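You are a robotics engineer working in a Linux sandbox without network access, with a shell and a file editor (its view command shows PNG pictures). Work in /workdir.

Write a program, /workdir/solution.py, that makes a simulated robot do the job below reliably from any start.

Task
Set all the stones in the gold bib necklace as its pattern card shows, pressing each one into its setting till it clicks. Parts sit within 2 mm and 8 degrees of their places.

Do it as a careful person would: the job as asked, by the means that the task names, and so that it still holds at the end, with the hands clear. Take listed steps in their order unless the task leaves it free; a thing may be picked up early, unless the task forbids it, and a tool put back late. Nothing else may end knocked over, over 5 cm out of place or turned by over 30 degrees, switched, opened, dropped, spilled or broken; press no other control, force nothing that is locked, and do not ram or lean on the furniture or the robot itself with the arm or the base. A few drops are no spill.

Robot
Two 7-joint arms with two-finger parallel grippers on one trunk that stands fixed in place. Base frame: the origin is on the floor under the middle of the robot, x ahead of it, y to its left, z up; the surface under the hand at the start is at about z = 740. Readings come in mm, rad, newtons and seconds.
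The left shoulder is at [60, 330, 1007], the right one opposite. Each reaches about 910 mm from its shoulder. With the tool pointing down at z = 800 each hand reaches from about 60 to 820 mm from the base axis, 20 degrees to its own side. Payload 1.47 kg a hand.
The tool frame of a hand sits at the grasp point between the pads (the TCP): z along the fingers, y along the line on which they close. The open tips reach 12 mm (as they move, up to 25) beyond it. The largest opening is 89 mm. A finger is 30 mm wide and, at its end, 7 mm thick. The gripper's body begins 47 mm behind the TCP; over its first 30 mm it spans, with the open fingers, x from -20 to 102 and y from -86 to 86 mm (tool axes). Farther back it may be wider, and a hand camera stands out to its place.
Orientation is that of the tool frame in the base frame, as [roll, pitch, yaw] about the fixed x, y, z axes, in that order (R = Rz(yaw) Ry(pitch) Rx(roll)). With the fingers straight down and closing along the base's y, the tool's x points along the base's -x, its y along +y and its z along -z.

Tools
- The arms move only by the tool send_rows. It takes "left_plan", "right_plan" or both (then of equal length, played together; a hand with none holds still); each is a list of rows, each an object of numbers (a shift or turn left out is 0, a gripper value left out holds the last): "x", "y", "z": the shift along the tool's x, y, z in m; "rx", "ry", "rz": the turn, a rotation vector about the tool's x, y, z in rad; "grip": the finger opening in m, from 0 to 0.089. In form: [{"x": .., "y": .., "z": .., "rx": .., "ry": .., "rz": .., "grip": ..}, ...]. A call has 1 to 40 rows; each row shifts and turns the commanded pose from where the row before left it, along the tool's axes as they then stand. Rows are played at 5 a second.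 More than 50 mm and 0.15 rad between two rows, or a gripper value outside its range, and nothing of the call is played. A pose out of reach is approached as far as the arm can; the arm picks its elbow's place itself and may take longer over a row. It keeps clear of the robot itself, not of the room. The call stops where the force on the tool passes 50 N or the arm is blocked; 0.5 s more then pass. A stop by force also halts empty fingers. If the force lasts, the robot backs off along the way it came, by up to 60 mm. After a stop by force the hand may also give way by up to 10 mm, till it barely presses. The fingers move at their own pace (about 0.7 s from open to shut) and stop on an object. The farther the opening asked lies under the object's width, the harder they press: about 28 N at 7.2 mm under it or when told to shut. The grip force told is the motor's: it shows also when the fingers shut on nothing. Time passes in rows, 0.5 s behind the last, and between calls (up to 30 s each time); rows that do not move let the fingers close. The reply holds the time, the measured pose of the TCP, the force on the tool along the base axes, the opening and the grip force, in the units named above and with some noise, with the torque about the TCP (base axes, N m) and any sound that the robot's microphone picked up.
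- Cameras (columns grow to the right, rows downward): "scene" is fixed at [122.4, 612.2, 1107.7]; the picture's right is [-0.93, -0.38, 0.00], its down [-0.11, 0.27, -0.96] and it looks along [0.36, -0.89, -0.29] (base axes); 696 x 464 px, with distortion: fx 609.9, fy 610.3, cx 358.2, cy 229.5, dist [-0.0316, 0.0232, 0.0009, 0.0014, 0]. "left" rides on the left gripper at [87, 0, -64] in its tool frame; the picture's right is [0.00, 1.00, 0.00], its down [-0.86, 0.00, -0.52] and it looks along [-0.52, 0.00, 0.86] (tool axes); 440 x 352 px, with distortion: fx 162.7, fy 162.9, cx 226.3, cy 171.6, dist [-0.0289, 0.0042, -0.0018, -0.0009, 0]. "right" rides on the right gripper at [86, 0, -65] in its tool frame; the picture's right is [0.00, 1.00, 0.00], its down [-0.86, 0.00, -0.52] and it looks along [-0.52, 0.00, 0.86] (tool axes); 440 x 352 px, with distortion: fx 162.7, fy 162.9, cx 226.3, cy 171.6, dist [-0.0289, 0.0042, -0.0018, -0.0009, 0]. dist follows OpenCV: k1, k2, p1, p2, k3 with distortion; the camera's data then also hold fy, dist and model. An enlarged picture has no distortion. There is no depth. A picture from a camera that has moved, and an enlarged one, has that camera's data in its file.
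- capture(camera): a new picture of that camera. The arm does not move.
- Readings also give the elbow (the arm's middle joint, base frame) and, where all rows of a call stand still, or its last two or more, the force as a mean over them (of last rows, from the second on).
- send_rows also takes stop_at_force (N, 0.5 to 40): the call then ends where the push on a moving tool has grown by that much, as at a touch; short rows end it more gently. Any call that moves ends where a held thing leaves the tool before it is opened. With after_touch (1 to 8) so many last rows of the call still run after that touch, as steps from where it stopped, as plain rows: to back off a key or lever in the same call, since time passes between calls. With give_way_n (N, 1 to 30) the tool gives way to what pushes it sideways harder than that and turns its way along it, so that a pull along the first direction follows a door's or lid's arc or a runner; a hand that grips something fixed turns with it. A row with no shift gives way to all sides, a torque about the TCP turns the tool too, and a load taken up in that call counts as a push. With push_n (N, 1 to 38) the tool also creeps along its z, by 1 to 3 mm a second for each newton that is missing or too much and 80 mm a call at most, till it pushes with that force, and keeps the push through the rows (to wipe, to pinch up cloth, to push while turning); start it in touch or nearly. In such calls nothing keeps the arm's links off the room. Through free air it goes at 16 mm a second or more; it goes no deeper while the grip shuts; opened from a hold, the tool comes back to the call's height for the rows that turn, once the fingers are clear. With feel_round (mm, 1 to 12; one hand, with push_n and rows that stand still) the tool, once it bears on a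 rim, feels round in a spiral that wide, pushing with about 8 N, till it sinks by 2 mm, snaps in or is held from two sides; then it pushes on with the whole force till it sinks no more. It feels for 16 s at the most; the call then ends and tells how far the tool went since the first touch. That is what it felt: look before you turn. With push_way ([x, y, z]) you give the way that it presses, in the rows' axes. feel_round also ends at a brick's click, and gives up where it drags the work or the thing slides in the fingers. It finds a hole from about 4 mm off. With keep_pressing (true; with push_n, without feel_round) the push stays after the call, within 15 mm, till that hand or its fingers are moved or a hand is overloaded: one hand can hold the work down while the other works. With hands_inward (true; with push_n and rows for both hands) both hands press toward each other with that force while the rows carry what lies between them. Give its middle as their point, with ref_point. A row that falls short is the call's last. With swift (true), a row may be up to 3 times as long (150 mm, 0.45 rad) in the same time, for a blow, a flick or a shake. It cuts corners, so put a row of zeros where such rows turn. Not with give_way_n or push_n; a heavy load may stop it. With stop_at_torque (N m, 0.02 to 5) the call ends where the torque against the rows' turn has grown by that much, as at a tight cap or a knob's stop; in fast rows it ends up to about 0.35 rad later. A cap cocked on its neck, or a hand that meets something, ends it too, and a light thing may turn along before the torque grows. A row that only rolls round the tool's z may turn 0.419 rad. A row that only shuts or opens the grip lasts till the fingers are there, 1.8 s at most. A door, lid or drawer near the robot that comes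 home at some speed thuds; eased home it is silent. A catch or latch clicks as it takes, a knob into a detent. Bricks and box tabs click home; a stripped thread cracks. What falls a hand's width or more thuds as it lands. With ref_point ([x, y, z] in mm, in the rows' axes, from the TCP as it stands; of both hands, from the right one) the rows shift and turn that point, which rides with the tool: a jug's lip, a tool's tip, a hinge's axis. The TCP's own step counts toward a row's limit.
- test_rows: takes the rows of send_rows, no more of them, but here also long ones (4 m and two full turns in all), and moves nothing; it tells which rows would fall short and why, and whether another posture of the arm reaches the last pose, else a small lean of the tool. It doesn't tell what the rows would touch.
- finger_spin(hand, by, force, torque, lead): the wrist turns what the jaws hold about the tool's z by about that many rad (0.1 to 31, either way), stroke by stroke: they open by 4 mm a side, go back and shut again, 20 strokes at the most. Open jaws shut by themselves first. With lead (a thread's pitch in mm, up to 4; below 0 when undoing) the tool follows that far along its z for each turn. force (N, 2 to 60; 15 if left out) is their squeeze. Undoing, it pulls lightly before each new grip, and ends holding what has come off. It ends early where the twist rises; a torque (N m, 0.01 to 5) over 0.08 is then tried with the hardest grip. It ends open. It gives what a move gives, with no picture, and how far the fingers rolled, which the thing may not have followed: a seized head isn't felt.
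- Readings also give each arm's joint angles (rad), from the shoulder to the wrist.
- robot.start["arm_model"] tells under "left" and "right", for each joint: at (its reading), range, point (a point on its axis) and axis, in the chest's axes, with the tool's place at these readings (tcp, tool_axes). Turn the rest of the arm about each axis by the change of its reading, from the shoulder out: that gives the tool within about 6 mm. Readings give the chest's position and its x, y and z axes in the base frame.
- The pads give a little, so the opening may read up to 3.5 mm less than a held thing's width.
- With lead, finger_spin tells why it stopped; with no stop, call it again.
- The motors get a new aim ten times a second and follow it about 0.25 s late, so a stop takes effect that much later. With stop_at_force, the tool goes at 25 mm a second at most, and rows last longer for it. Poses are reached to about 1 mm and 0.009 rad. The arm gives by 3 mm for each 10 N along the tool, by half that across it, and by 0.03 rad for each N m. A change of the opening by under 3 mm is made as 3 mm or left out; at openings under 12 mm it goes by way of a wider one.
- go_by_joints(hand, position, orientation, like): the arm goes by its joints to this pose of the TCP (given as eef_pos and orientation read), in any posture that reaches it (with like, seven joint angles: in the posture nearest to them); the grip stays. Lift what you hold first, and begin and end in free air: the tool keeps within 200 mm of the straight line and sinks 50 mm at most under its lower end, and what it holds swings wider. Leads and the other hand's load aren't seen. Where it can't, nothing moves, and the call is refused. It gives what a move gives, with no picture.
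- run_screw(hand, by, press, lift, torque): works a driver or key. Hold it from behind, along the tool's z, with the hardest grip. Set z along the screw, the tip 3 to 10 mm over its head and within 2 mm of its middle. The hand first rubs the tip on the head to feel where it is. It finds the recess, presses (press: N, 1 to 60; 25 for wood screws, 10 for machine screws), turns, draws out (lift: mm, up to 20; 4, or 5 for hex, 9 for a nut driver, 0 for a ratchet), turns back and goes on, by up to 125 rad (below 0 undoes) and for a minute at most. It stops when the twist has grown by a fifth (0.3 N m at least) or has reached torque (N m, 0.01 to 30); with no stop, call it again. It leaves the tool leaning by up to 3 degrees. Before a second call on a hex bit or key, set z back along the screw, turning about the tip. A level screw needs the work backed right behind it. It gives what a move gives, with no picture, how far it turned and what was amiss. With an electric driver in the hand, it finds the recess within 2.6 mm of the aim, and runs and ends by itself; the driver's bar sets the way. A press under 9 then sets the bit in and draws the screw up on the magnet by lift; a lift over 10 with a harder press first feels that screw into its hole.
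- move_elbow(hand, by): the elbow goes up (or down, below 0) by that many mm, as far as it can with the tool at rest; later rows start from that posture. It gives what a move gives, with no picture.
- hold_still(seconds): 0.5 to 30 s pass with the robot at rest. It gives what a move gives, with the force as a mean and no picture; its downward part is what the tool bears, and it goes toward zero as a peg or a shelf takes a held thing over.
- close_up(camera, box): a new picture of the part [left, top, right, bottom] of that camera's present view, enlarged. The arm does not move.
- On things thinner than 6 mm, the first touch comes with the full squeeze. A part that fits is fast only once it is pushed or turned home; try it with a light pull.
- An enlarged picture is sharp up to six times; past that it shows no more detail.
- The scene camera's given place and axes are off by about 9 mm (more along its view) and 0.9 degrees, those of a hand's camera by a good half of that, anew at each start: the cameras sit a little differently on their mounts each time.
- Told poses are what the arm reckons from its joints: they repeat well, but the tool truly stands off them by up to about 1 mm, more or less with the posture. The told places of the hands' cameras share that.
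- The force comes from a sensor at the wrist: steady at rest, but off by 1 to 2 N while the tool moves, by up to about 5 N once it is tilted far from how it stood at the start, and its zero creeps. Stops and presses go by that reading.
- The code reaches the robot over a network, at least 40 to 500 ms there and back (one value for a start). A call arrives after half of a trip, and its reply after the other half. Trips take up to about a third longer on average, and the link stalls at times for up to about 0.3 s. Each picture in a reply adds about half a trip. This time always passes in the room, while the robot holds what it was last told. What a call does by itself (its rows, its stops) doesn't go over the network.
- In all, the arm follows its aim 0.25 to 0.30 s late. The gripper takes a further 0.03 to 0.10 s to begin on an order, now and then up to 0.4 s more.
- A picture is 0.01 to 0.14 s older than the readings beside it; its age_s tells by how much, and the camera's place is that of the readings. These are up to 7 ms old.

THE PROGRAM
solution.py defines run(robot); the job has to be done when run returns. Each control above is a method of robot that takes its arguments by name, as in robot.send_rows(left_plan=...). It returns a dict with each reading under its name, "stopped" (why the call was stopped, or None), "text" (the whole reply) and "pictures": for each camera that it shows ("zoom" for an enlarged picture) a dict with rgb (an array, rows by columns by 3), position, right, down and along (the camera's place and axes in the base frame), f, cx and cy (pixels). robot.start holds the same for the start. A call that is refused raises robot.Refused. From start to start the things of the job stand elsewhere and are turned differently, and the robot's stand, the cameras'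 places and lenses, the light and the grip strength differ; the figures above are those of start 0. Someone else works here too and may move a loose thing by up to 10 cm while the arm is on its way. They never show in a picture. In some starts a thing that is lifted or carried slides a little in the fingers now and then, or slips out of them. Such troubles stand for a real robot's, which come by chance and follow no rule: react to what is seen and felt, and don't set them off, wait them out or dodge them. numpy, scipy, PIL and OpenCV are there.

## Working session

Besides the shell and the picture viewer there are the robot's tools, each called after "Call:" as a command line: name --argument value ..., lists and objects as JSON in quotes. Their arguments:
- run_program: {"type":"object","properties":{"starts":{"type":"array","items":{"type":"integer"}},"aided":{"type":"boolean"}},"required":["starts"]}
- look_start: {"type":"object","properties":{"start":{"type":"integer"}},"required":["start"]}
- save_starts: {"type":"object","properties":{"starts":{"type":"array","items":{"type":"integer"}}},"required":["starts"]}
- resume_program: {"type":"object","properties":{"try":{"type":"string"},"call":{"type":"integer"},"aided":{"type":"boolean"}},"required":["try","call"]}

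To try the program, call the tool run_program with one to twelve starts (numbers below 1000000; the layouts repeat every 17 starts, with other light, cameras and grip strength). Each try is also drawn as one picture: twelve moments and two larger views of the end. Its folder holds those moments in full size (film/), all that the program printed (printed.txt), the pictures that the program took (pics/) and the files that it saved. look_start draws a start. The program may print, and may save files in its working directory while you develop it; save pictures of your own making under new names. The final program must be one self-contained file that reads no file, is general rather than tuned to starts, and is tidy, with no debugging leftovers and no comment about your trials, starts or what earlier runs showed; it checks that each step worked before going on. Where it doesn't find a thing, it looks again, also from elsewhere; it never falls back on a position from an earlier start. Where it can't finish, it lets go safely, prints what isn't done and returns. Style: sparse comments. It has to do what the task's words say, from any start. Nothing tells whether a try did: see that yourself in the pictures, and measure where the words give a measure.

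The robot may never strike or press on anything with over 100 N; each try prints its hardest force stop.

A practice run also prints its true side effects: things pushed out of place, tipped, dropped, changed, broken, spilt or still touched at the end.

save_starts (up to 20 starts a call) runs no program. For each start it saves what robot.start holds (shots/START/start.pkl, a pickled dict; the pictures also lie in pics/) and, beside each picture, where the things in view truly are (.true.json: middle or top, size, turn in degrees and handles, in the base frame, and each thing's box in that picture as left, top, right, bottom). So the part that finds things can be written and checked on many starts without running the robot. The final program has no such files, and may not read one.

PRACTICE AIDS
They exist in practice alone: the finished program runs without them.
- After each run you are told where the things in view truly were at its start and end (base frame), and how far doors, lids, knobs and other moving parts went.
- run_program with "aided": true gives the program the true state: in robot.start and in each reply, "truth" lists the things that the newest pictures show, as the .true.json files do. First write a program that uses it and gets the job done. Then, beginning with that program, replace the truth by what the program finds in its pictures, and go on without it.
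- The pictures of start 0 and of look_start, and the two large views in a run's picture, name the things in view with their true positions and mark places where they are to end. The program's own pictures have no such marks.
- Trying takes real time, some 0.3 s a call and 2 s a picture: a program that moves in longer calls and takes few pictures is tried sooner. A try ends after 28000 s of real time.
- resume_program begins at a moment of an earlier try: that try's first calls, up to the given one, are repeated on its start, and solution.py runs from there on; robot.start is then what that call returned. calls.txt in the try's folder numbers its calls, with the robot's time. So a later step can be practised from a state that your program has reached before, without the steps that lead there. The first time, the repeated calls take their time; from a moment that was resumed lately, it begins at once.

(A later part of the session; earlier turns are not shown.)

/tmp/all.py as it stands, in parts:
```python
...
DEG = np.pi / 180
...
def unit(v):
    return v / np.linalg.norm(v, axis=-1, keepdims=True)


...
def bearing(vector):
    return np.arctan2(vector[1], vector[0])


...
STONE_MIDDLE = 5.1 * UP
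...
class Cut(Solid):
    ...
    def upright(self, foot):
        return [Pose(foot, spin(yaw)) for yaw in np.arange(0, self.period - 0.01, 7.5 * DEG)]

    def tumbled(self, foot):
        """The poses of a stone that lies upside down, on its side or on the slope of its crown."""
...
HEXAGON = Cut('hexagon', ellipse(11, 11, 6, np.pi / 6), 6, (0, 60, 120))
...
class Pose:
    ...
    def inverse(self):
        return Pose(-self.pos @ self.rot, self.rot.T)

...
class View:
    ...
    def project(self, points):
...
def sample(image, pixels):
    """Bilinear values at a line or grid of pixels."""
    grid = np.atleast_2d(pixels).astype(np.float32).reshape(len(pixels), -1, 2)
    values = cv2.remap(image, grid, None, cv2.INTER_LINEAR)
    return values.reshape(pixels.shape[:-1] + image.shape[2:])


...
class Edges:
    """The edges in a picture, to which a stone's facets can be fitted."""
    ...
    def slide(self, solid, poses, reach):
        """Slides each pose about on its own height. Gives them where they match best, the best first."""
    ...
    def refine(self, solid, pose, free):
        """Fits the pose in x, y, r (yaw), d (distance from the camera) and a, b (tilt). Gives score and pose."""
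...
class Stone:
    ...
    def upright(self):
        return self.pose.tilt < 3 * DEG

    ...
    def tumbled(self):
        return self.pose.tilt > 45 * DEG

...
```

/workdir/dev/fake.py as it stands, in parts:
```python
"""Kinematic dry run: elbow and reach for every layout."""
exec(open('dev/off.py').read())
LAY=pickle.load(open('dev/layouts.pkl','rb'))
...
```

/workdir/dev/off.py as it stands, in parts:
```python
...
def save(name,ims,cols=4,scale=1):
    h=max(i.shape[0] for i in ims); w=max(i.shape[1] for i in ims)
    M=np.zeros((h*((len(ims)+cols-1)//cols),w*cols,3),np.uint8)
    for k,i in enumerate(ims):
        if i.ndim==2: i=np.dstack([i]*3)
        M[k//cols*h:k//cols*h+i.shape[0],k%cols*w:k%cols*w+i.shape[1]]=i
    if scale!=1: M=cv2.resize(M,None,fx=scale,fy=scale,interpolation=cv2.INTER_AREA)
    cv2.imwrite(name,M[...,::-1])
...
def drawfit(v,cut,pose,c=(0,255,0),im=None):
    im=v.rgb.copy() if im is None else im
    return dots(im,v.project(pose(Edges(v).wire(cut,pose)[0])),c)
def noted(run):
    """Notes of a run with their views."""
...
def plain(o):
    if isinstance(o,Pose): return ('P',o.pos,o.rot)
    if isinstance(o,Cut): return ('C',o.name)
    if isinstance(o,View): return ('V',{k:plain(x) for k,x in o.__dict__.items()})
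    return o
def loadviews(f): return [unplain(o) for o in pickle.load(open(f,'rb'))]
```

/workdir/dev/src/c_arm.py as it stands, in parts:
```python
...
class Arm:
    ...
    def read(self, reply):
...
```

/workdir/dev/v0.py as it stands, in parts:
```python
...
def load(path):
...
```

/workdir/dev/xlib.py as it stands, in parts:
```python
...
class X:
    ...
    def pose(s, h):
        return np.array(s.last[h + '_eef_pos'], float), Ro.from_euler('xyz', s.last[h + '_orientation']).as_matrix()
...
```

```bash
cd /workdir; grep -v "  load\|swivel" runs/012_start103/notes.txt | cut -c1-210 | awk -F'[[ ]' '$2>590' ; python3 - <<'E'
exec(open('dev/off.py').read())
L,V=noted('runs/012_start103')
V=[v for v in V if v.cut is HEXAGON]
ims=[]
for v in V[:20]:
    im=drawfit(v,v.cut,v.fit); 
    both=np.hstack([v.rgb,im]); cv2.putText(both,f'{v.call} {v.fit.tilt/DEG:.0f} {bearing(v.fit.rot[:,2])/DEG:.0f}',(5,30),0,1,(255,255,0),2); ims.append(both)
print(ims[0].shape)
save('/tmp/a.png',ims,4,0.45)
E
```

```text
[591 1012s] in hand 0.424 [-0.14  0.51 -0.  ] -0.082 0.442 0.633 0.386
[591 1012s] setting 12 0.563 [-0.55 -0.63 -0.  ]
[594 1018s] landed [-0.26  0.02 -0.5 ]
[597 1020s] close small round 0.499 [ 690.02 -250.99  764.8 ] [ 0.41  0.22 -0.  ] 0.000
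[597 1020s] inspect 12 0.499 0.207
[605 1035s] HEARD snap
[605 1035s] pressed 12 True
[609 1040s] track [0.08 0.06 0.  ] -0.002 328
[611 1043s] close hexagon 0.433 [ 695.5  -161.82  758.85] [ 6.67 13.02 -1.15] 166.315
[611 1043s] inspect 0 0.433 0.047
[613 1049s] close hexagon 0.703 [ 696.28 -158.11  759.79] [ 0.78  3.7  -0.21] 177.839
[613 1049s] inspect 0 0.703 0.097
[616 1055s] floor -1.540
[618 1057s] picked [-61.28 -30.  ] [ 0.24  0.   -0.44] 0.132 [ 4.35  0.22 18.66] False True
[623 1070s] set down [ 679.3 -193.2  787.5] True
[627 1075s] close hexagon 0.669 [ 694.38 -179.77  759.95] [ 3.98 -5.09 -0.05] 90.818
[627 1075s] inspect 0 0.669 0.033
[629 1077s] close hexagon 0.658 [ 694.37 -179.84  759.94] [-0.01 -0.07 -0.06] 90.571
[629 1077s] inspect 0 0.658 0.082
[632 1083s] floor -1.662
[634 1086s] picked [ 60.24 -20.  ] [-0.38  0.24 -0.26] 0.001 [ 1.02  0.49 20.92] False True
[637 1094s] set down [ 681.5 -190.3  787.4] True
[641 1100s] close hexagon 0.249 [ 676.07 -194.76  755.62] [-14.32 -20.09  -4.38] 26.676
[641 1100s] inspect 0 0.249 0.255
[649 1109s] survey 5 {0: ([675.0, -193.0, 760.0], 0.46)}
[651 1116s] close hexagon 0.771 [ 674.34 -192.29  759.96] [-1.11  0.47 -0.04] 179.616
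[651 1116s] inspect 0 0.771 0.308
[653 1120s] close hexagon 0.659 [ 674.39 -191.82  759.8 ] [ 0.04  0.47 -0.2 ] 178.004
[653 1120s] inspect 0 0.659 0.442
[656 1125s] floor 1.245
[658 1127s] picked [-69.42 -30.  ] [-0.24  0.43  2.34] 0.137 [ 6.3  -0.1  20.78] False True
[663 1141s] set down [ 678.8 -196.2  787.8] True
[667 1146s] close hexagon 0.685 [ 687.42 -174.98  759.96] [-2.97 -0.3  -0.04] 90.607
[667 1146s] inspect 0 0.685 0.084
[669 1149s] close hexagon 0.643 [ 687.07 -175.37  759.96] [-0.36 -0.4  -0.04] 90.421
[669 1149s] inspect 0 0.643 0.081
[672 1154s] floor -1.782
[674 1157s] picked [ 60.11 -20.  ] [ 0.42 -0.52 -0.88] 0.001 [ 1.11 -0.62 20.26] False True
[677 1165s] set down [ 681.6 -190.3  787.6] True
[681 1172s] close hexagon 0.705 [ 687.13 -190.34  759.95] [ -3.26 -15.67  -0.05] 90.573
[681 1172s] inspect 0 0.705 0.179
[683 1178s] close hexagon 0.682 [ 686.09 -187.23  759.99] [-1.05  3.12 -0.01] 89.748
[683 1178s] inspect 0 0.682 0.217
[685 1184s] close hexagon 0.782 [ 686.89 -189.99  759.93] [ 0.8  -2.77 -0.07] 89.539
[685 1184s] inspect 0 0.782 0.216
[688 1196s] floor -1.626
[690 1198s] picked [-81.44 -25.  ] [ 0.02 -0.03 -0.53] 0.001 [ 0.83  0.02 21.88] False True
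[693 1209s] set down [ 681.5 -190.8  787.5] True
[697 1214s] close hexagon 0.644 [ 687.5  -184.82  760.  ] [ -2.89 -10.14  -0.  ] 0.000
[697 1214s] inspect 0 0.644 0.063
[699 1217s] close hexagon 0.635 [ 686.8 -185.2  760. ] [-0.7  -0.38 -0.  ] 0.000
[699 1217s] inspect 0 0.635 0.044
[702 1222s] picked [59.33  0.  ] [-0.   0.6  0.3] 0.147 [-0.4   0.35 28.3 ] True False
[704 1224s] in hand 0.546 [-0.25  0.45  0.  ] 0.442 0.563 0.408 0.625
[704 1224s] setting 0 0.580 [ 0.23  0.24 -0.  ]
[707 1230s] landed [ 0.31 -0.21 -0.5 ]
[710 1232s] close hexagon 0.651 [ 638.83 -173.05  764.8 ] [ 0.2   0.41 -0.  ] 0.000
[710 1232s] inspect 0 0.651 0.109
[717 1245s] HEARD snap
[717 1245s] pressed 0 True
(351, 880, 3)
```

View /tmp/a.png

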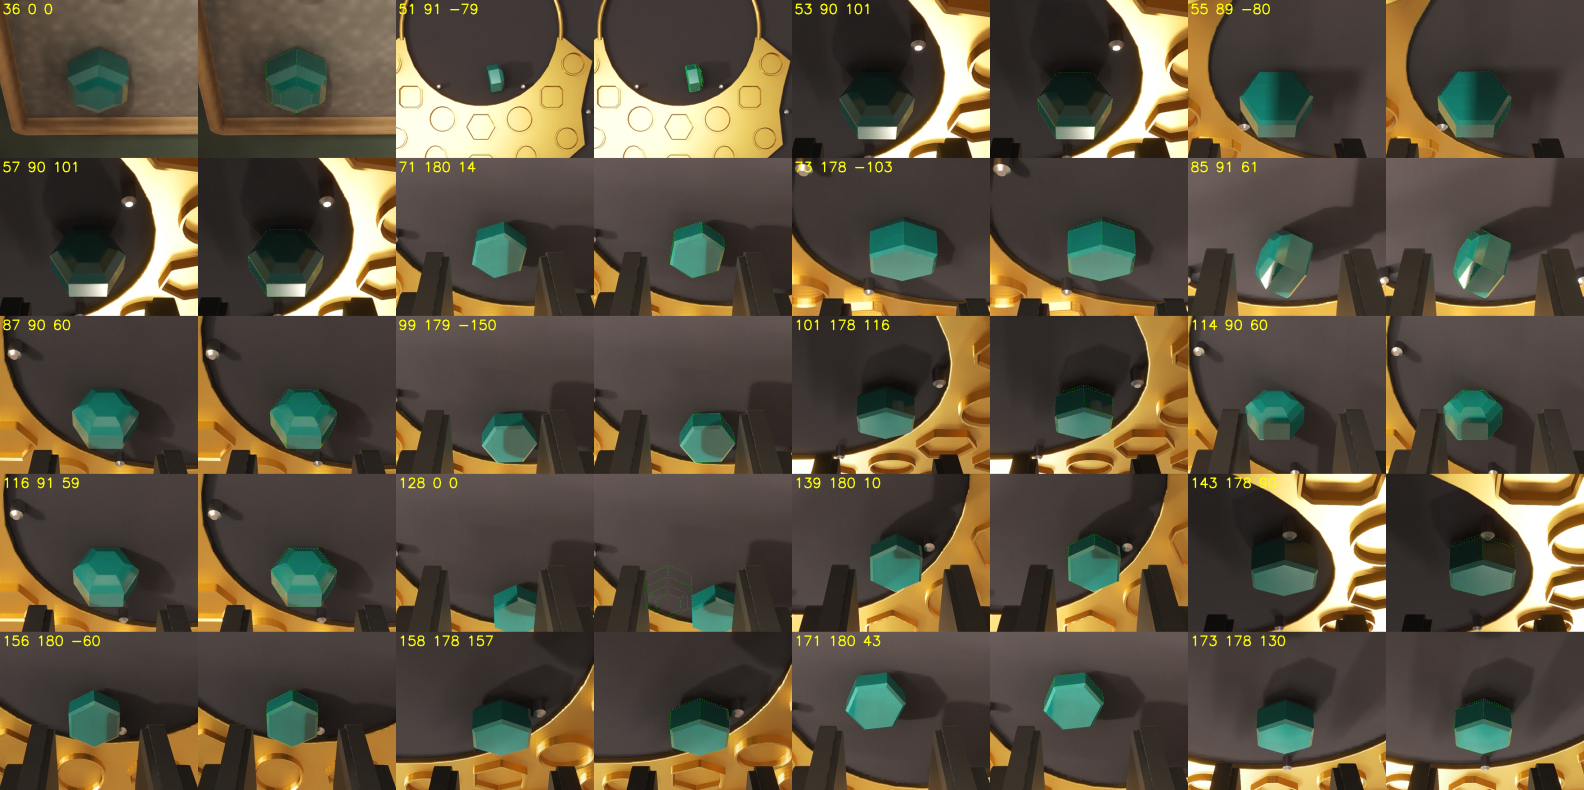

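```bash
cd /workdir; grep -v "  load\|swivel" runs/012_start110/notes.txt | cut -c1-170 | awk -F'[[ ]' '$2>385'
```

```text
[386 606s] landed [ 0.85 -0.51 -0.6 ]
[389 608s] close small round 0.474 [ 528.25 -245.13  764.8 ] [ 1.12 -0.49 -0.  ] 0.000
[389 608s] inspect 10 0.474 0.266
[395 618s] HEARD snap
[395 618s] pressed 10 True
[399 622s] track [ 1.14 -0.52  0.  ] 0.009 330
[401 627s] close small round 0.404 [ 538.52 -355.7   744.  ] [ 0.24  0.25 -0.  ] 0.000
[401 627s] inspect 11 0.404 0.180
[404 632s] floor -1.225
[406 634s] picked [ 90.87 -10.  ] [ 0.02  0.43 -0.32] -0.093 [ 8.05  0.03 27.2 ] False False
[409 641s] set down [ 591.6 -177.7  788.3] True
[413 646s] close small round 0.474 [ 590.3  -173.86  760.  ] [-0.94  0.76 -0.  ] 0.000
[413 646s] inspect 11 0.474 0.148
[416 651s] picked [0.42 0.  ] [ 0.4  -0.44 -0.6 ] -0.093 [-0.45 -0.46 27.4 ] True False
[418 653s] in hand 0.364 [-0.12  0.45 -0.  ] -0.165 0.420 1.146 0.818
[418 653s] setting 11 0.571 [ 0.56 -0.75 -0.  ]
[421 658s] landed [-0.41 -0.01 -0.7 ]
[424 660s] close small round 0.436 [594.09 -98.7  764.8 ] [ 0.67  0.13 -0.  ] 0.000
[424 660s] inspect 11 0.436 0.199
[431 672s] HEARD snap
[431 672s] pressed 11 True
[435 677s] track [-0.73  0.98  0.  ] -0.004 329
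[437 680s] close small round 0.422 [442.36 -13.59 743.78] [ 3.8   2.58 -0.22] 176.861
[437 680s] inspect 12 0.422 0.187
[440 686s] floor -0.879
[442 688s] picked [ 12.33 -25.  ] [0.1  0.38 0.22] -0.150 [ 5.05  0.45 18.45] False True
[445 697s] set down [ 580.4 -193.5  788.1] True
[449 703s] close small round 0.252 [ 573.96 -176.8   759.95] [-17.12  -2.22  -0.05] 121.760
[449 703s] inspect 12 0.252 0.064
[458 711s] close small round 0.280 [671.12 -57.17 743.96] [-2.26 -0.98 -0.04] 134.739
[462 711s] survey 8 {12: ([671.0, -57.0, 744.0], 0.28)}
[464 722s] close small round 0.237 [678.87 -56.61 743.87] [ 7.75  0.56 -0.13] 119.977
[464 722s] inspect 12 0.237 0.196
[470 726s] close small round 0.276 [671.31 -57.53 743.98] [-2.13 -1.08 -0.02] 134.092
[471 726s] close small round 0.219 [420.79  47.59 744.12] [ 2.52 -2.01  0.12] 139.924
[472 726s] close small round 0.214 [605.93  48.16 743.93] [-4.51 -4.89 -0.07] 118.236
[473 726s] close small round 0.190 [ 421.97 -333.49  743.94] [ 1.45  1.39 -0.06] 119.753
[474 726s] close small round 0.203 [ 413.74 -378.71  743.68] [ 2.98  3.63 -0.32] 95.390
[475 726s] close small round 0.223 [433.35 122.75 743.76] [ 0.85 -2.55 -0.24] 108.930
[476 726s] close small round 0.154 [663.36 142.73 744.  ] [-0.85  5.54  0.  ] 0.000
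[478 726s] close small round 0.508 [ 576.33 -202.04  759.7 ] [-0.47  0.05 -0.3 ] 175.555
[478 726s] survey 5 {12: ([576.0, -202.0, 760.0], 0.51)}
[480 739s] close small round 0.406 [ 576.   -202.06  760.  ] [-0.33 -0.01 -0.  ] 119.958
[480 739s] inspect 12 0.406 0.136
[482 742s] close small round 0.416 [ 575.93 -202.87  759.65] [-0.07 -0.81 -0.35] 107.327
[482 742s] inspect 12 0.416 0.155
[484 744s] close small round 0.555 [ 576.04 -203.07  759.67] [ 0.11 -0.2  -0.33] 104.589
[484 744s] inspect 12 0.555 0.083
[486 748s] floor 3.534
[487 749s] picked [58.5  0. ] [0.46 0.17 4.33] 7.925 [ 4.55 -0.32 22.72] False False
[496 756s] close small round 0.269 [671.53 -56.11 743.94] [-2.12  0.23 -0.06] 121.777
[497 756s] close small round 0.206 [420.64  47.76 743.97] [ 2.3  -2.08 -0.03] 132.671
[498 756s] close small round 0.205 [ 422.02 -333.21  744.02] [1.12 1.7  0.02] 120.585
[499 756s] close small round 0.244 [ 410.01 -396.14  743.73] [ 5.22  1.49 -0.27] 111.148
[500 756s] close small round 0.223 [433.55 139.81 743.9 ] [ 3.4   7.07 -0.1 ] 89.652
[501 756s] close small round 0.209 [662.58 139.49 743.7 ] [-1.65  1.47 -0.3 ] 111.749
[503 756s] close small round 0.507 [ 576.41 -201.96  759.68] [-0.73 -0.07 -0.32] 175.264
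[503 756s] survey 5 {12: ([576.0, -202.0, 760.0], 0.51)}
[505 769s] close small round 0.517 [ 575.6  -200.65  759.85] [-0.81  1.31 -0.15] 90.280
[505 769s] inspect 12 0.517 0.135
[507 774s] close small round 0.536 [ 575.78 -203.84  759.79] [ 0.18 -3.19 -0.21] 92.014
[507 774s] inspect 12 0.536 0.133
[509 776s] close small round 0.562 [ 576.21 -202.81  759.67] [ 0.42  1.02 -0.33] 103.779
[509 776s] inspect 12 0.562 0.037
[512 781s] floor 0.130
[514 784s] picked [59.99  0.  ] [0.29 0.31 1.13] 0.024 [ 4.54 -0.09 19.59] False False
[517 790s] set down [ 591.2 -174.   788.9] True
[521 796s] close small round 0.498 [ 590.35 -172.57  759.7 ] [-0.73  2.01 -0.3 ] 94.486
[521 796s] inspect 12 0.498 0.152
[523 801s] close small round 0.592 [ 591.93 -175.85  759.84] [ 1.58 -3.27 -0.16] 90.691
[523 801s] inspect 12 0.592 0.053
[525 807s] close small round 0.382 [ 590.75 -180.99  760.03] [-1.18 -5.14  0.03] 121.864
[525 807s] inspect 12 0.382 0.238
[528 817s] floor -1.179
[530 819s] picked [ 96.81 -30.  ] [ 0.51  0.16 -0.18] 0.306 [ 1.02 -0.48 21.99] False True
[535 831s] set down [ 581.1 -191.9  788.1] True
[539 837s] close small round 0.193 [ 575.11 -162.59  759.93] [-15.97  12.    -0.07] 121.293
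[539 837s] inspect 12 0.193 0.057
[548 845s] close small round 0.297 [671.25 -57.49 743.92] [-1.98 -1.29 -0.08] 122.524
[549 845s] close small round 0.211 [ 413.72 -378.45  743.65] [ 2.75  3.63 -0.35] 96.340
[550 845s] close small round 0.213 [ 421.87 -333.52  743.95] [ 1.03  1.42 -0.05] 125.467
[551 845s] close small round 0.193 [432.06 120.82 743.82] [ 0.3  -4.29 -0.18] 115.349
[552 845s] close small round 0.194 [662.19 139.36 743.81] [-1.7   1.68 -0.19] 95.083
[554 845s] close small round 0.630 [ 591.32 -203.84  759.5 ] [-0.7   0.21 -0.5 ] 172.241
[554 845s] survey 5 {12: ([591.0, -204.0, 759.0], 0.63)}
[556 857s] close small round 0.572 [ 589.46 -202.52  759.94] [-1.86  1.31 -0.06] 122.412
[556 857s] inspect 12 0.572 0.110
[558 861s] close small round 0.661 [ 590.28 -202.82  759.93] [ 0.82 -0.3  -0.07] 124.928
[558 861s] inspect 12 0.661 0.139
[561 867s] floor -2.930
[563 869s] picked [-52.65   0.  ] [ 0.22 -0.18 -0.33] 0.122 [ 3.9   0.1  16.68] False False
[566 875s] set down [ 591.3 -174.3  787.7] True
[570 880s] close small round 0.609 [ 590.25 -175.5   759.96] [-0.83 -0.91 -0.04] 124.499
[570 880s] inspect 12 0.609 0.201
[572 885s] close small round 0.427 [ 591.02 -176.68  759.93] [ 0.77 -1.18 -0.07] 122.791
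[572 885s] inspect 12 0.427 0.055
[574 891s] close small round 0.753 [ 589.58 -174.58  759.98] [-1.44  2.1  -0.02] 122.219
[574 891s] inspect 12 0.753 0.064
[579 904s] floor -1.032
[581 906s] picked [ 90.65 -30.  ] [-0.82  0.01 -0.23] 0.183 [ 1.08  0.8  21.83] False True
[585 917s] set down [ 581.5 -192.1  788.1] True
[589 923s] close small round 0.445 [ 584.96 -185.3   760.  ] [ -6.12 -10.72  -0.  ] 0.000
[589 923s] inspect 12 0.445 0.159
[591 925s] close small round 0.460 [ 585.22 -184.99  760.  ] [ 0.26  0.32 -0.  ] 0.000
[591 925s] inspect 12 0.460 0.110
[594 930s] picked [-18.46   0.  ] [-0.02 -0.21  0.2 ] -0.093 [-0.05 -0.16 28.2 ] True False
[596 932s] in hand 0.438 [-0.35  0.44 -0.  ] 0.442 0.490 0.992 0.334
[596 932s] setting 12 0.553 [-7.   -1.89 -0.  ]
[599 936s] landed [-0.4   0.08 -0.6 ]
[602 939s] close small round 0.458 [ 583.72 -253.12  764.8 ] [ 0.31 -0.09 -0.  ] 0.000
[602 939s] inspect 12 0.458 0.198
[609 951s] HEARD snap
[609 951s] pressed 12 True
```

View /workdir/runs/012_start110/film.png

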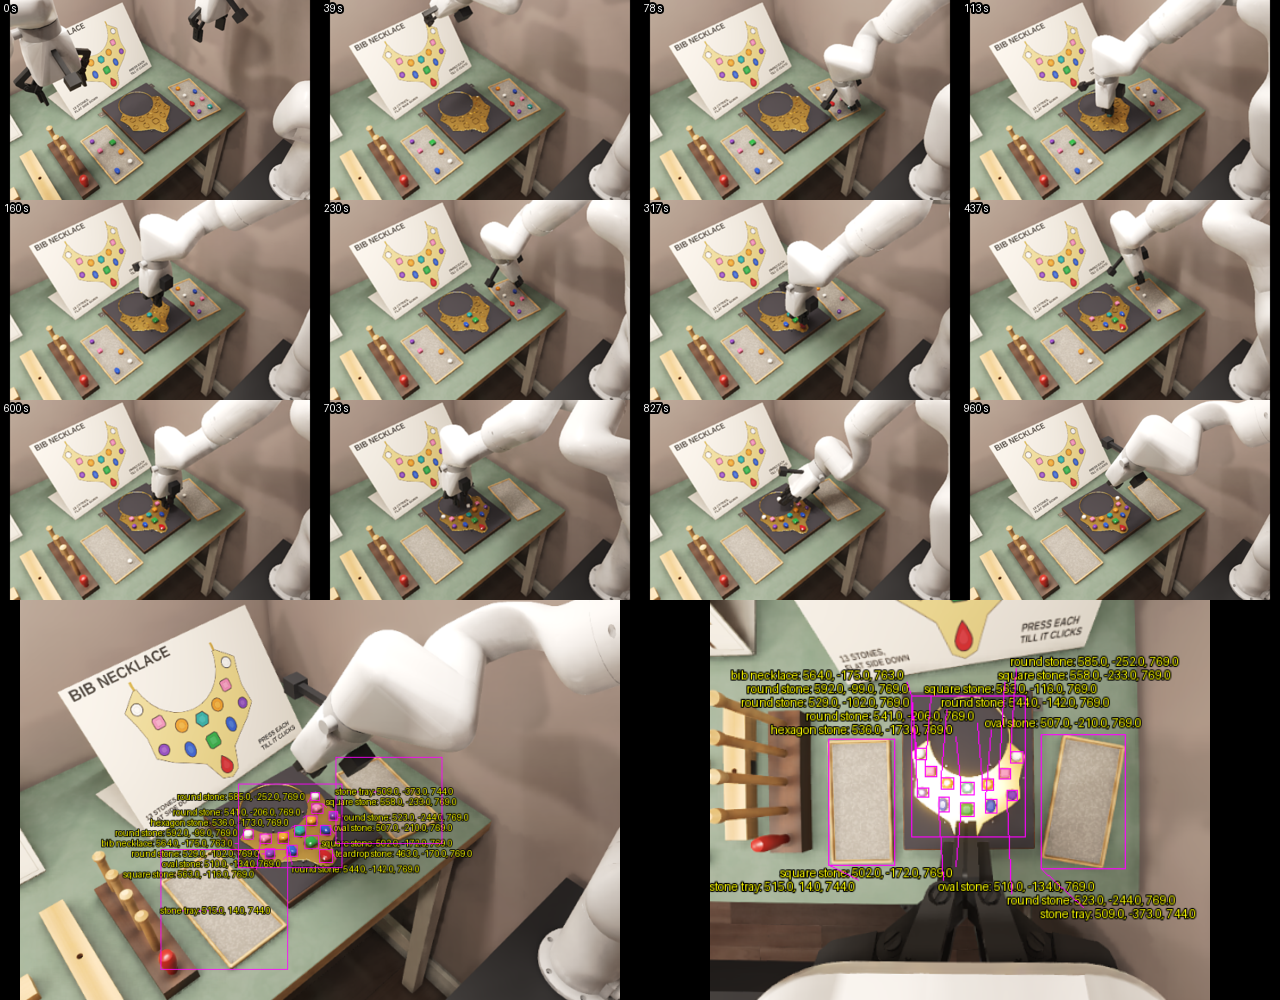

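```bash
cd /workdir; python3 - <<'E'
exec(open('dev/off.py').read())
L,V=noted('runs/012_start110')
V=[v for v in V if v.call in (437,449,458,464,478,480,482,484,505,507,509,521,523,525,539,556,558,570,572,574,589)]
L2,V2=noted('runs/012_start103')
V=[v for v in V2 if v.call==33]+V
ims=[]
for v in V[:24]:
    im=drawfit(v,v.cut,v.fit,(255,0,0)); 
    c=v.project(v.fit(STONE_MIDDLE)).round().astype(int); x=int(np.clip(c[0]-110,0,220)); y=int(np.clip(c[1]-110,0,131))
    both=np.hstack([v.rgb[y:y+220,x:x+220],im[y:y+220,x:x+220]]); cv2.putText(both,f'{v.call} {v.a[2]:.2f} {v.fit.tilt/DEG:.0f} {bearing(v.fit.rot[:,2])/DEG:.0f}',(5,20),0,.7,(255,255,0),2); ims.append(both)
save('/tmp/a.png',ims,4,1)
E
grep "close" runs/012_*/notes.txt | awk '$NF>0.5' | grep -v "start103.*hexagon\|start110" | cut -c1-150
```

```text
runs/012_start100/notes.txt:[28 38s] close small round 0.446 [338.91  -6.34 743.77] [ 1.11 -2.3  -0.23] 176.711
runs/012_start101/notes.txt:[29 43s] close small round 0.486 [ 538.61 -428.44  743.87] [ 1.41  1.79 -0.13] 178.145
runs/012_start101/notes.txt:[32 43s] close small round 0.455 [613.25 -40.33 743.85] [ 0.75 -2.04 -0.15] 177.829
runs/012_start101/notes.txt:[432 686s] close small round 0.133 [ 634.66 -413.42  743.8 ] [-2.34 17.88 -0.2 ] 111.683
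runs/012_start102/notes.txt:[26 42s] close small round 0.477 [307.01  -9.68 743.87] [ 1.21 -2.04 -0.13] 178.100
runs/012_start103/notes.txt:[33 44s] close small round 0.516 [558.31 -18.94 743.81] [ 1.9  -4.48 -0.19] 177.221
runs/012_start104/notes.txt:[28 35s] close small round 0.449 [533.64 -15.88 743.66] [ 0.83 -1.78 -0.34] 174.891
runs/012_start105/notes.txt:[33 48s] close small round 0.562 [ 562.06 -435.28  743.61] [-0.17  1.74 -0.39] 174.115
runs/012_start105/notes.txt:[35 48s] close small round 0.441 [ 425.98 -112.13  743.85] [ 1.27 -2.14 -0.15] 177.888
runs/012_start105/notes.txt:[36 48s] close small round 0.472 [ 463.08 -430.94  743.76] [ 0.74  1.86 -0.24] 176.462
runs/012_start106/notes.txt:[30 45s] close small round 0.473 [543.1  -16.56 743.73] [ 0.89 -1.76 -0.27] 176.138
runs/012_start107/notes.txt:[29 38s] close small round 0.468 [513.11   7.92 743.9 ] [ 1.23 -2.13 -0.1 ] 178.584
runs/012_start108/notes.txt:[29 42s] close small round 0.455 [ 497.3  -106.08  743.87] [ 1.47 -2.08 -0.13] 178.207
runs/012_start108/notes.txt:[129 213s] close oval 0.477 [495.32 -55.68 743.91] [ 1.54 -1.55 -0.09] 178.713
runs/012_start108/notes.txt:[169 278s] close teardrop 0.233 [ 605.28 -467.59  745.59] [-13.93 -13.71   1.59] 134.077
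runs/012_start109/notes.txt:[29 41s] close small round 0.455 [ 527.9  -105.14  743.89] [ 1.04 -2.23 -0.11] 178.478
runs/012_start109/notes.txt:[90 147s] close oval 0.460 [528.84 -53.52 743.8 ] [ 0.29 -0.15 -0.2 ] 177.137
runs/012_start111/notes.txt:[29 51s] close small round 0.464 [ 500.23 -408.34  743.95] [ 0.62  1.9  -0.05] 179.352
runs/012_start111/notes.txt:[30 51s] close small round 0.518 [487.27 -65.9  743.81] [ 1.03 -1.85 -0.19] 177.317
runs/012_start111/notes.txt:[125 244s] close oval 0.212 [472.59  -2.72 743.97] [-13.99  11.75  -0.03] 126.628
runs/012_start111/notes.txt:[132 260s] close oval 0.513 [534.13 -33.29 743.97] [ 0.42 -0.42 -0.03] 179.629
runs/012_start111/notes.txt:[136 268s] close oval 0.510 [534.23 -33.18 743.93] [ 0.   -2.75 -0.07] 179.269
```

View /tmp/a.png

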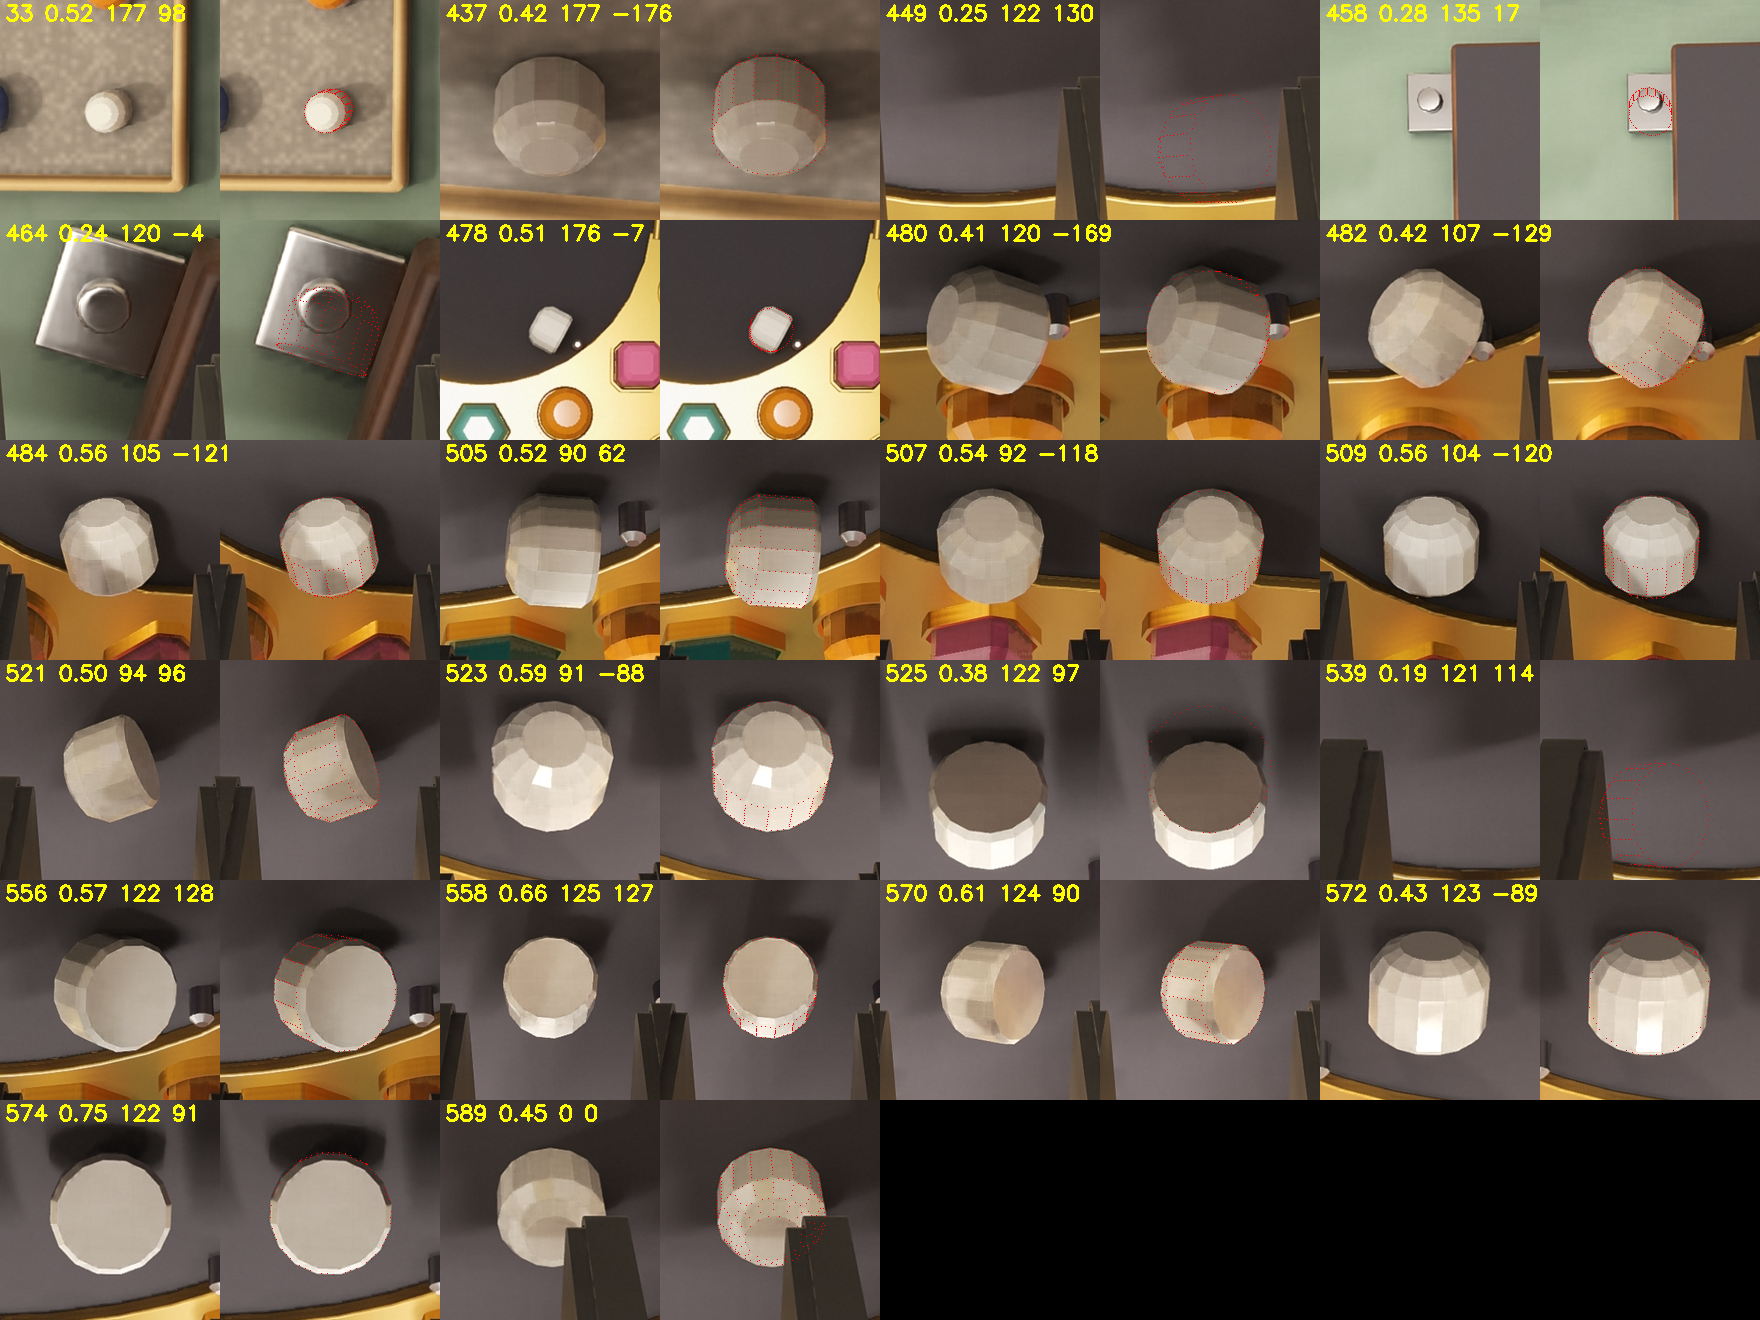

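```bash
cd /workdir; cat > dev/mkset.py <<'E'
exec(open('dev/off.py').read())
out=[]
HEX={**{c:(90,-79) for c in (51,53,55,57)},**{c:(180,0) for c in (71,73,99,101,139,143,156,158,171,173,613,651,653)},**{c:(90,60) for c in (85,87,114,116,627,629,667,669)},**{c:(90,-81) for c in (681,683,685)}}
WH={**{c:(90,-120) for c in (478,480,482,484,503,505,507,509)},**{c:(90,-88) for c in (521,523,525)},**{c:(122,128) for c in (554,556,558)},**{c:(122,90) for c in (570,572,574)}}
for run in sorted(glob.glob('runs/012_*')):
    L,V=noted(run); s=int(run[-3:])
    for v in V:
        if v.a[0]!='close': continue
        v.run=s; v.start=v.a[3]-v.a[4]; v.label=(0,0)
        if s==103 and v.cut is HEXAGON and 40<v.call<690: v.label=HEX.get(v.call)
        if s==110 and 440<v.call<585: v.label=WH.get(v.call,'none' if v.a[2]<0.3 else None)
        if v.label==(0,0) and v.a[2]<0.3: v.label='none'
        if v.label is None: continue
        if v.label==(0,0) and v.a[2]>0.43 and v.fit.tilt<0.1: continue
        v.a=v.a[:3]; out.append(v)
pickle.dump([plain(v) for v in out],open('dev/tumble.pkl','wb'))
from collections import Counter; print(Counter(str(v.label) for v in out))
E
python3 dev/mkset.py
cat > dev/t8.py <<'E'
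exec(open('dev/off.py').read())
import multiprocessing as mp
V=loadviews('dev/tumble.pkl')
def length(e,solid,pose):
    sight=unit(pose.inverse()(e.view.pose.pos)-solid.points); facing=(solid.faces*sight[:,None]).sum(2); seen=facing.max(1)>0.02
    p=solid.points[seen]; px=e.view.project(pose(p)); run=np.linalg.norm(e.view.project(pose(p+0.1*solid.tangents[seen]))-px,axis=1)
    w=run*np.where(facing[seen].min(1)<0.02,2.,1.)*(0.3+0.7*sample(e.view.free,px))
    return w.sum()
def one(k):
    v=V[k]; e=Edges(v); out=[]; foot=v.start; reach=12 if v.focus[0]/np.linalg.norm(v.pose.pos-foot)>5 else 6
    groups={}
    for p in v.cut.upright(foot): groups.setdefault('up',[]).append(p)
    for p in v.cut.tumbled(foot): groups.setdefault((round(p.tilt/DEG),0 if p.tilt>3 else int(bearing(p.rot[:,2])%(2*np.pi)//(np.pi/2))),[]).append(p)
    for g,poses in groups.items():
        for free in (('xyr','xyrab') if g=='up' else ('xyrab',)):
            P=e.slide(v.cut,poses,reach)[:2]
            for p in P:
                s,p=e.refine(v.cut,p,free); out.append((g,free,s,length(e,v.cut,p),p.tilt/DEG,bearing(p.rot[:,2])/DEG))
    return v.run,v.call,v.cut.name,v.label,v.focus[0]/np.linalg.norm(v.pose.pos-foot),out
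with mp.Pool(2) as P: R=P.map(one,range(len(V)))
pickle.dump(R,open('/tmp/R.pkl','wb'))
E
time OMP_NUM_THREADS=1 python3 dev/t8.py
```

```text
Counter({'(0, 0)': 71, 'none': 25, '(180, 0)': 13, '(90, 60)': 8, '(90, -120)': 8, '(90, -79)': 4, '(90, -81)': 3, '(90, -88)': 3, '(122, 128)': 3, '(122, 90)': 3})
real	1m1.670s
user	1m51.039s
sys	0m1.018s
```

```bash
cd /workdir; cat > dev/t9.py <<'E'
import pickle,numpy as np
R=pickle.load(open('/tmp/R.pkl','rb'))
def right(o,l):
    t,b=o[4:6]
    if l[0]==0: return t<12
    if l[0]==180: return t>165
    return abs(t-l[0])<25 and abs((b-l[1]+180)%360-180)<25
for b in (0.3,0.2,0.15,0.1,0.05,0):
    up=[];tu=[];wrong=[]
    for run,call,name,l,sc,O in R:
        if l=='none': continue
        ev=lambda o:(o[2]-b)*o[3]
        g=max([ev(o) for o in O if right(o,l)],default=0); w=max([ev(o) for o in O if not right(o,l)],default=1e-3)
        (up if l[0]==0 else tu).append((round(g/w,2),run,call,round(sc,1)))
    print(b,'up',sorted(up)[:7],'\n   tumbled',sorted(tu)[:12])
E
python3 dev/t9.py
```

```text
0.3 up [(np.float64(0.17), 105, 35, np.float64(2.2)), (np.float64(0.26), 104, 28, np.float64(2.2)), (np.float64(0.43), 110, 31, np.float64(2.2)), (np.float64(0.44), 100, 28, np.float64(2.2)), (np.float64(0.44), 106, 30, np.float64(2.3)), (np.float64(0.52), 101, 32, np.float64(2.2)), (np.float64(0.52), 107, 29, np.float64(2.2))] 
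   tumbled [(np.float64(-0.72), 110, 525, np.float64(7.2)), (np.float64(-0.04), 110, 521, np.float64(5.8)), (np.float64(0.31), 110, 505, np.float64(6.7)), (np.float64(0.61), 110, 503, np.float64(2.6)), (np.float64(0.64), 110, 478, np.float64(2.6)), (np.float64(0.65), 110, 509, np.float64(5.6)), (np.float64(0.66), 110, 482, np.float64(6.4)), (np.float64(0.71), 110, 480, np.float64(7.2)), (np.float64(0.75), 110, 507, np.float64(6.3)), (np.float64(0.79), 110, 484, np.float64(5.5)), (np.float64(0.79), 110, 523, np.float64(7.3)), (np.float64(1.37), 103, 57, np.float64(7.2))]
0.2 up [(np.float64(0.77), 105, 35, np.float64(2.2)), (np.float64(0.84), 104, 28, np.float64(2.2)), (np.float64(0.89), 105, 33, np.float64(2.3)), (np.float64(0.9), 110, 111, np.float64(5.6)), (np.float64(0.91), 100, 28, np.float64(2.2)), (np.float64(0.91), 106, 30, np.float64(2.3)), (np.float64(0.92), 107, 29, np.float64(2.2))] 
   tumbled [(np.float64(-0.08), 110, 525, np.float64(7.2)), (np.float64(0.35), 110, 521, np.float64(5.8)), (np.float64(0.5), 110, 505, np.float64(6.7)), (np.float64(0.66), 110, 509, np.float64(5.6)), (np.float64(0.71), 110, 482, np.float64(6.4)), (np.float64(0.71), 110, 503, np.float64(2.6)), (np.float64(0.71), 110, 507, np.float64(6.3)), (np.float64(0.73), 110, 480, np.float64(7.2)), (np.float64(0.73), 110, 523, np.float64(7.3)), (np.float64(0.74), 110, 478, np.float64(2.6)), (np.float64(0.76), 110, 484, np.float64(5.5)), (np.float64(1.17), 103, 685, np.float64(7.2))]
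0.15 up [(np.float64(0.91), 105, 35, np.float64(2.2)), (np.float64(0.97), 104, 28, np.float64(2.2)), (np.float64(0.98), 110, 111, np.float64(5.6)), (np.float64(0.99), 105, 33, np.float64(2.3)), (np.float64(1.03), 100, 28, np.float64(2.2)), (np.float64(1.03), 103, 33, np.float64(2.3)), (np.float64(1.03), 107, 29, np.float64(2.2))] 
   tumbled [(np.float64(0.13), 110, 525, np.float64(7.2)), (np.float64(0.45), 110, 521, np.float64(5.8)), (np.float64(0.56), 110, 505, np.float64(6.7)), (np.float64(0.66), 110, 509, np.float64(5.6)), (np.float64(0.69), 110, 507, np.float64(6.3)), (np.float64(0.72), 110, 523, np.float64(7.3)), (np.float64(0.73), 110, 480, np.float64(7.2)), (np.float64(0.73), 110, 482, np.float64(6.4)), (np.float64(0.74), 110, 503, np.float64(2.6)), (np.float64(0.75), 110, 484, np.float64(5.5)), (np.float64(0.77), 110, 478, np.float64(2.6)), (np.float64(1.1), 103, 685, np.float64(7.2))]
0.1 up [(np.float64(1.01), 105, 35, np.float64(2.2)), (np.float64(1.04), 110, 111, np.float64(5.6)), (np.float64(1.06), 104, 28, np.float64(2.2)), (np.float64(1.07), 105, 33, np.float64(2.3)), (np.float64(1.1), 110, 401, np.float64(6.3)), (np.float64(1.11), 100, 28, np.float64(2.2)), (np.float64(1.11), 103, 33, np.float64(2.3))] 
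   tumbled [(np.float64(0.29), 110, 525, np.float64(7.2)), (np.float64(0.54), 110, 521, np.float64(5.8)), (np.float64(0.6), 110, 505, np.float64(6.7)), (np.float64(0.67), 110, 509, np.float64(5.6)), (np.float64(0.68), 110, 507, np.float64(6.3)), (np.float64(0.7), 110, 523, np.float64(7.3)), (np.float64(0.73), 110, 482, np.float64(6.4)), (np.float64(0.74), 110, 480, np.float64(7.2)), (np.float64(0.74), 110, 484, np.float64(5.5)), (np.float64(0.77), 110, 503, np.float64(2.6)), (np.float64(0.79), 110, 478, np.float64(2.6)), (np.float64(1.05), 103, 685, np.float64(7.2))]
0.05 up [(np.float64(1.08), 105, 35, np.float64(2.2)), (np.float64(1.09), 110, 111, np.float64(5.6)), (np.float64(1.13), 104, 28, np.float64(2.2)), (np.float64(1.13), 105, 33, np.float64(2.3)), (np.float64(1.14), 110, 401, np.float64(6.3)), (np.float64(1.16), 100, 28, np.float64(2.2)), (np.float64(1.16), 104, 26, np.float64(2.2))] 
   tumbled [(np.float64(0.42), 110, 525, np.float64(7.2)), (np.float64(0.6), 110, 521, np.float64(5.8)), (np.float64(0.63), 110, 505, np.float64(6.7)), (np.float64(0.67), 110, 509, np.float64(5.6)), (np.float64(0.68), 110, 507, np.float64(6.3)), (np.float64(0.69), 110, 523, np.float64(7.3)), (np.float64(0.74), 110, 480, np.float64(7.2)), (np.float64(0.74), 110, 482, np.float64(6.4)), (np.float64(0.74), 110, 484, np.float64(5.5)), (np.float64(0.79), 110, 503, np.float64(2.6)), (np.float64(0.81), 110, 478, np.float64(2.6)), (np.float64(1.01), 103, 685, np.float64(7.2))]
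0 up [(np.float64(1.13), 110, 111, np.float64(5.6)), (np.float64(1.14), 105, 35, np.float64(2.2)), (np.float64(1.16), 100, 28, np.float64(2.2)), (np.float64(1.18), 104, 28, np.float64(2.2)), (np.float64(1.18), 105, 33, np.float64(2.3)), (np.float64(1.18), 110, 401, np.float64(6.3)), (np.float64(1.18), 110, 437, np.float64(6.7))] 
   tumbled [(np.float64(0.53), 110, 525, np.float64(7.2)), (np.float64(0.65), 110, 521, np.float64(5.8)), (np.float64(0.66), 110, 505, np.float64(6.7)), (np.float64(0.67), 110, 507, np.float64(6.3)), (np.float64(0.67), 110, 509, np.float64(5.6)), (np.float64(0.68), 110, 523, np.float64(7.3)), (np.float64(0.73), 110, 484, np.float64(5.5)), (np.float64(0.74), 110, 480, np.float64(7.2)), (np.float64(0.75), 110, 482, np.float64(6.4)), (np.float64(0.8), 110, 503, np.float64(2.6)), (np.float64(0.83), 110, 478, np.float64(2.6)), (np.float64(0.97), 103, 685, np.float64(7.2))]
```

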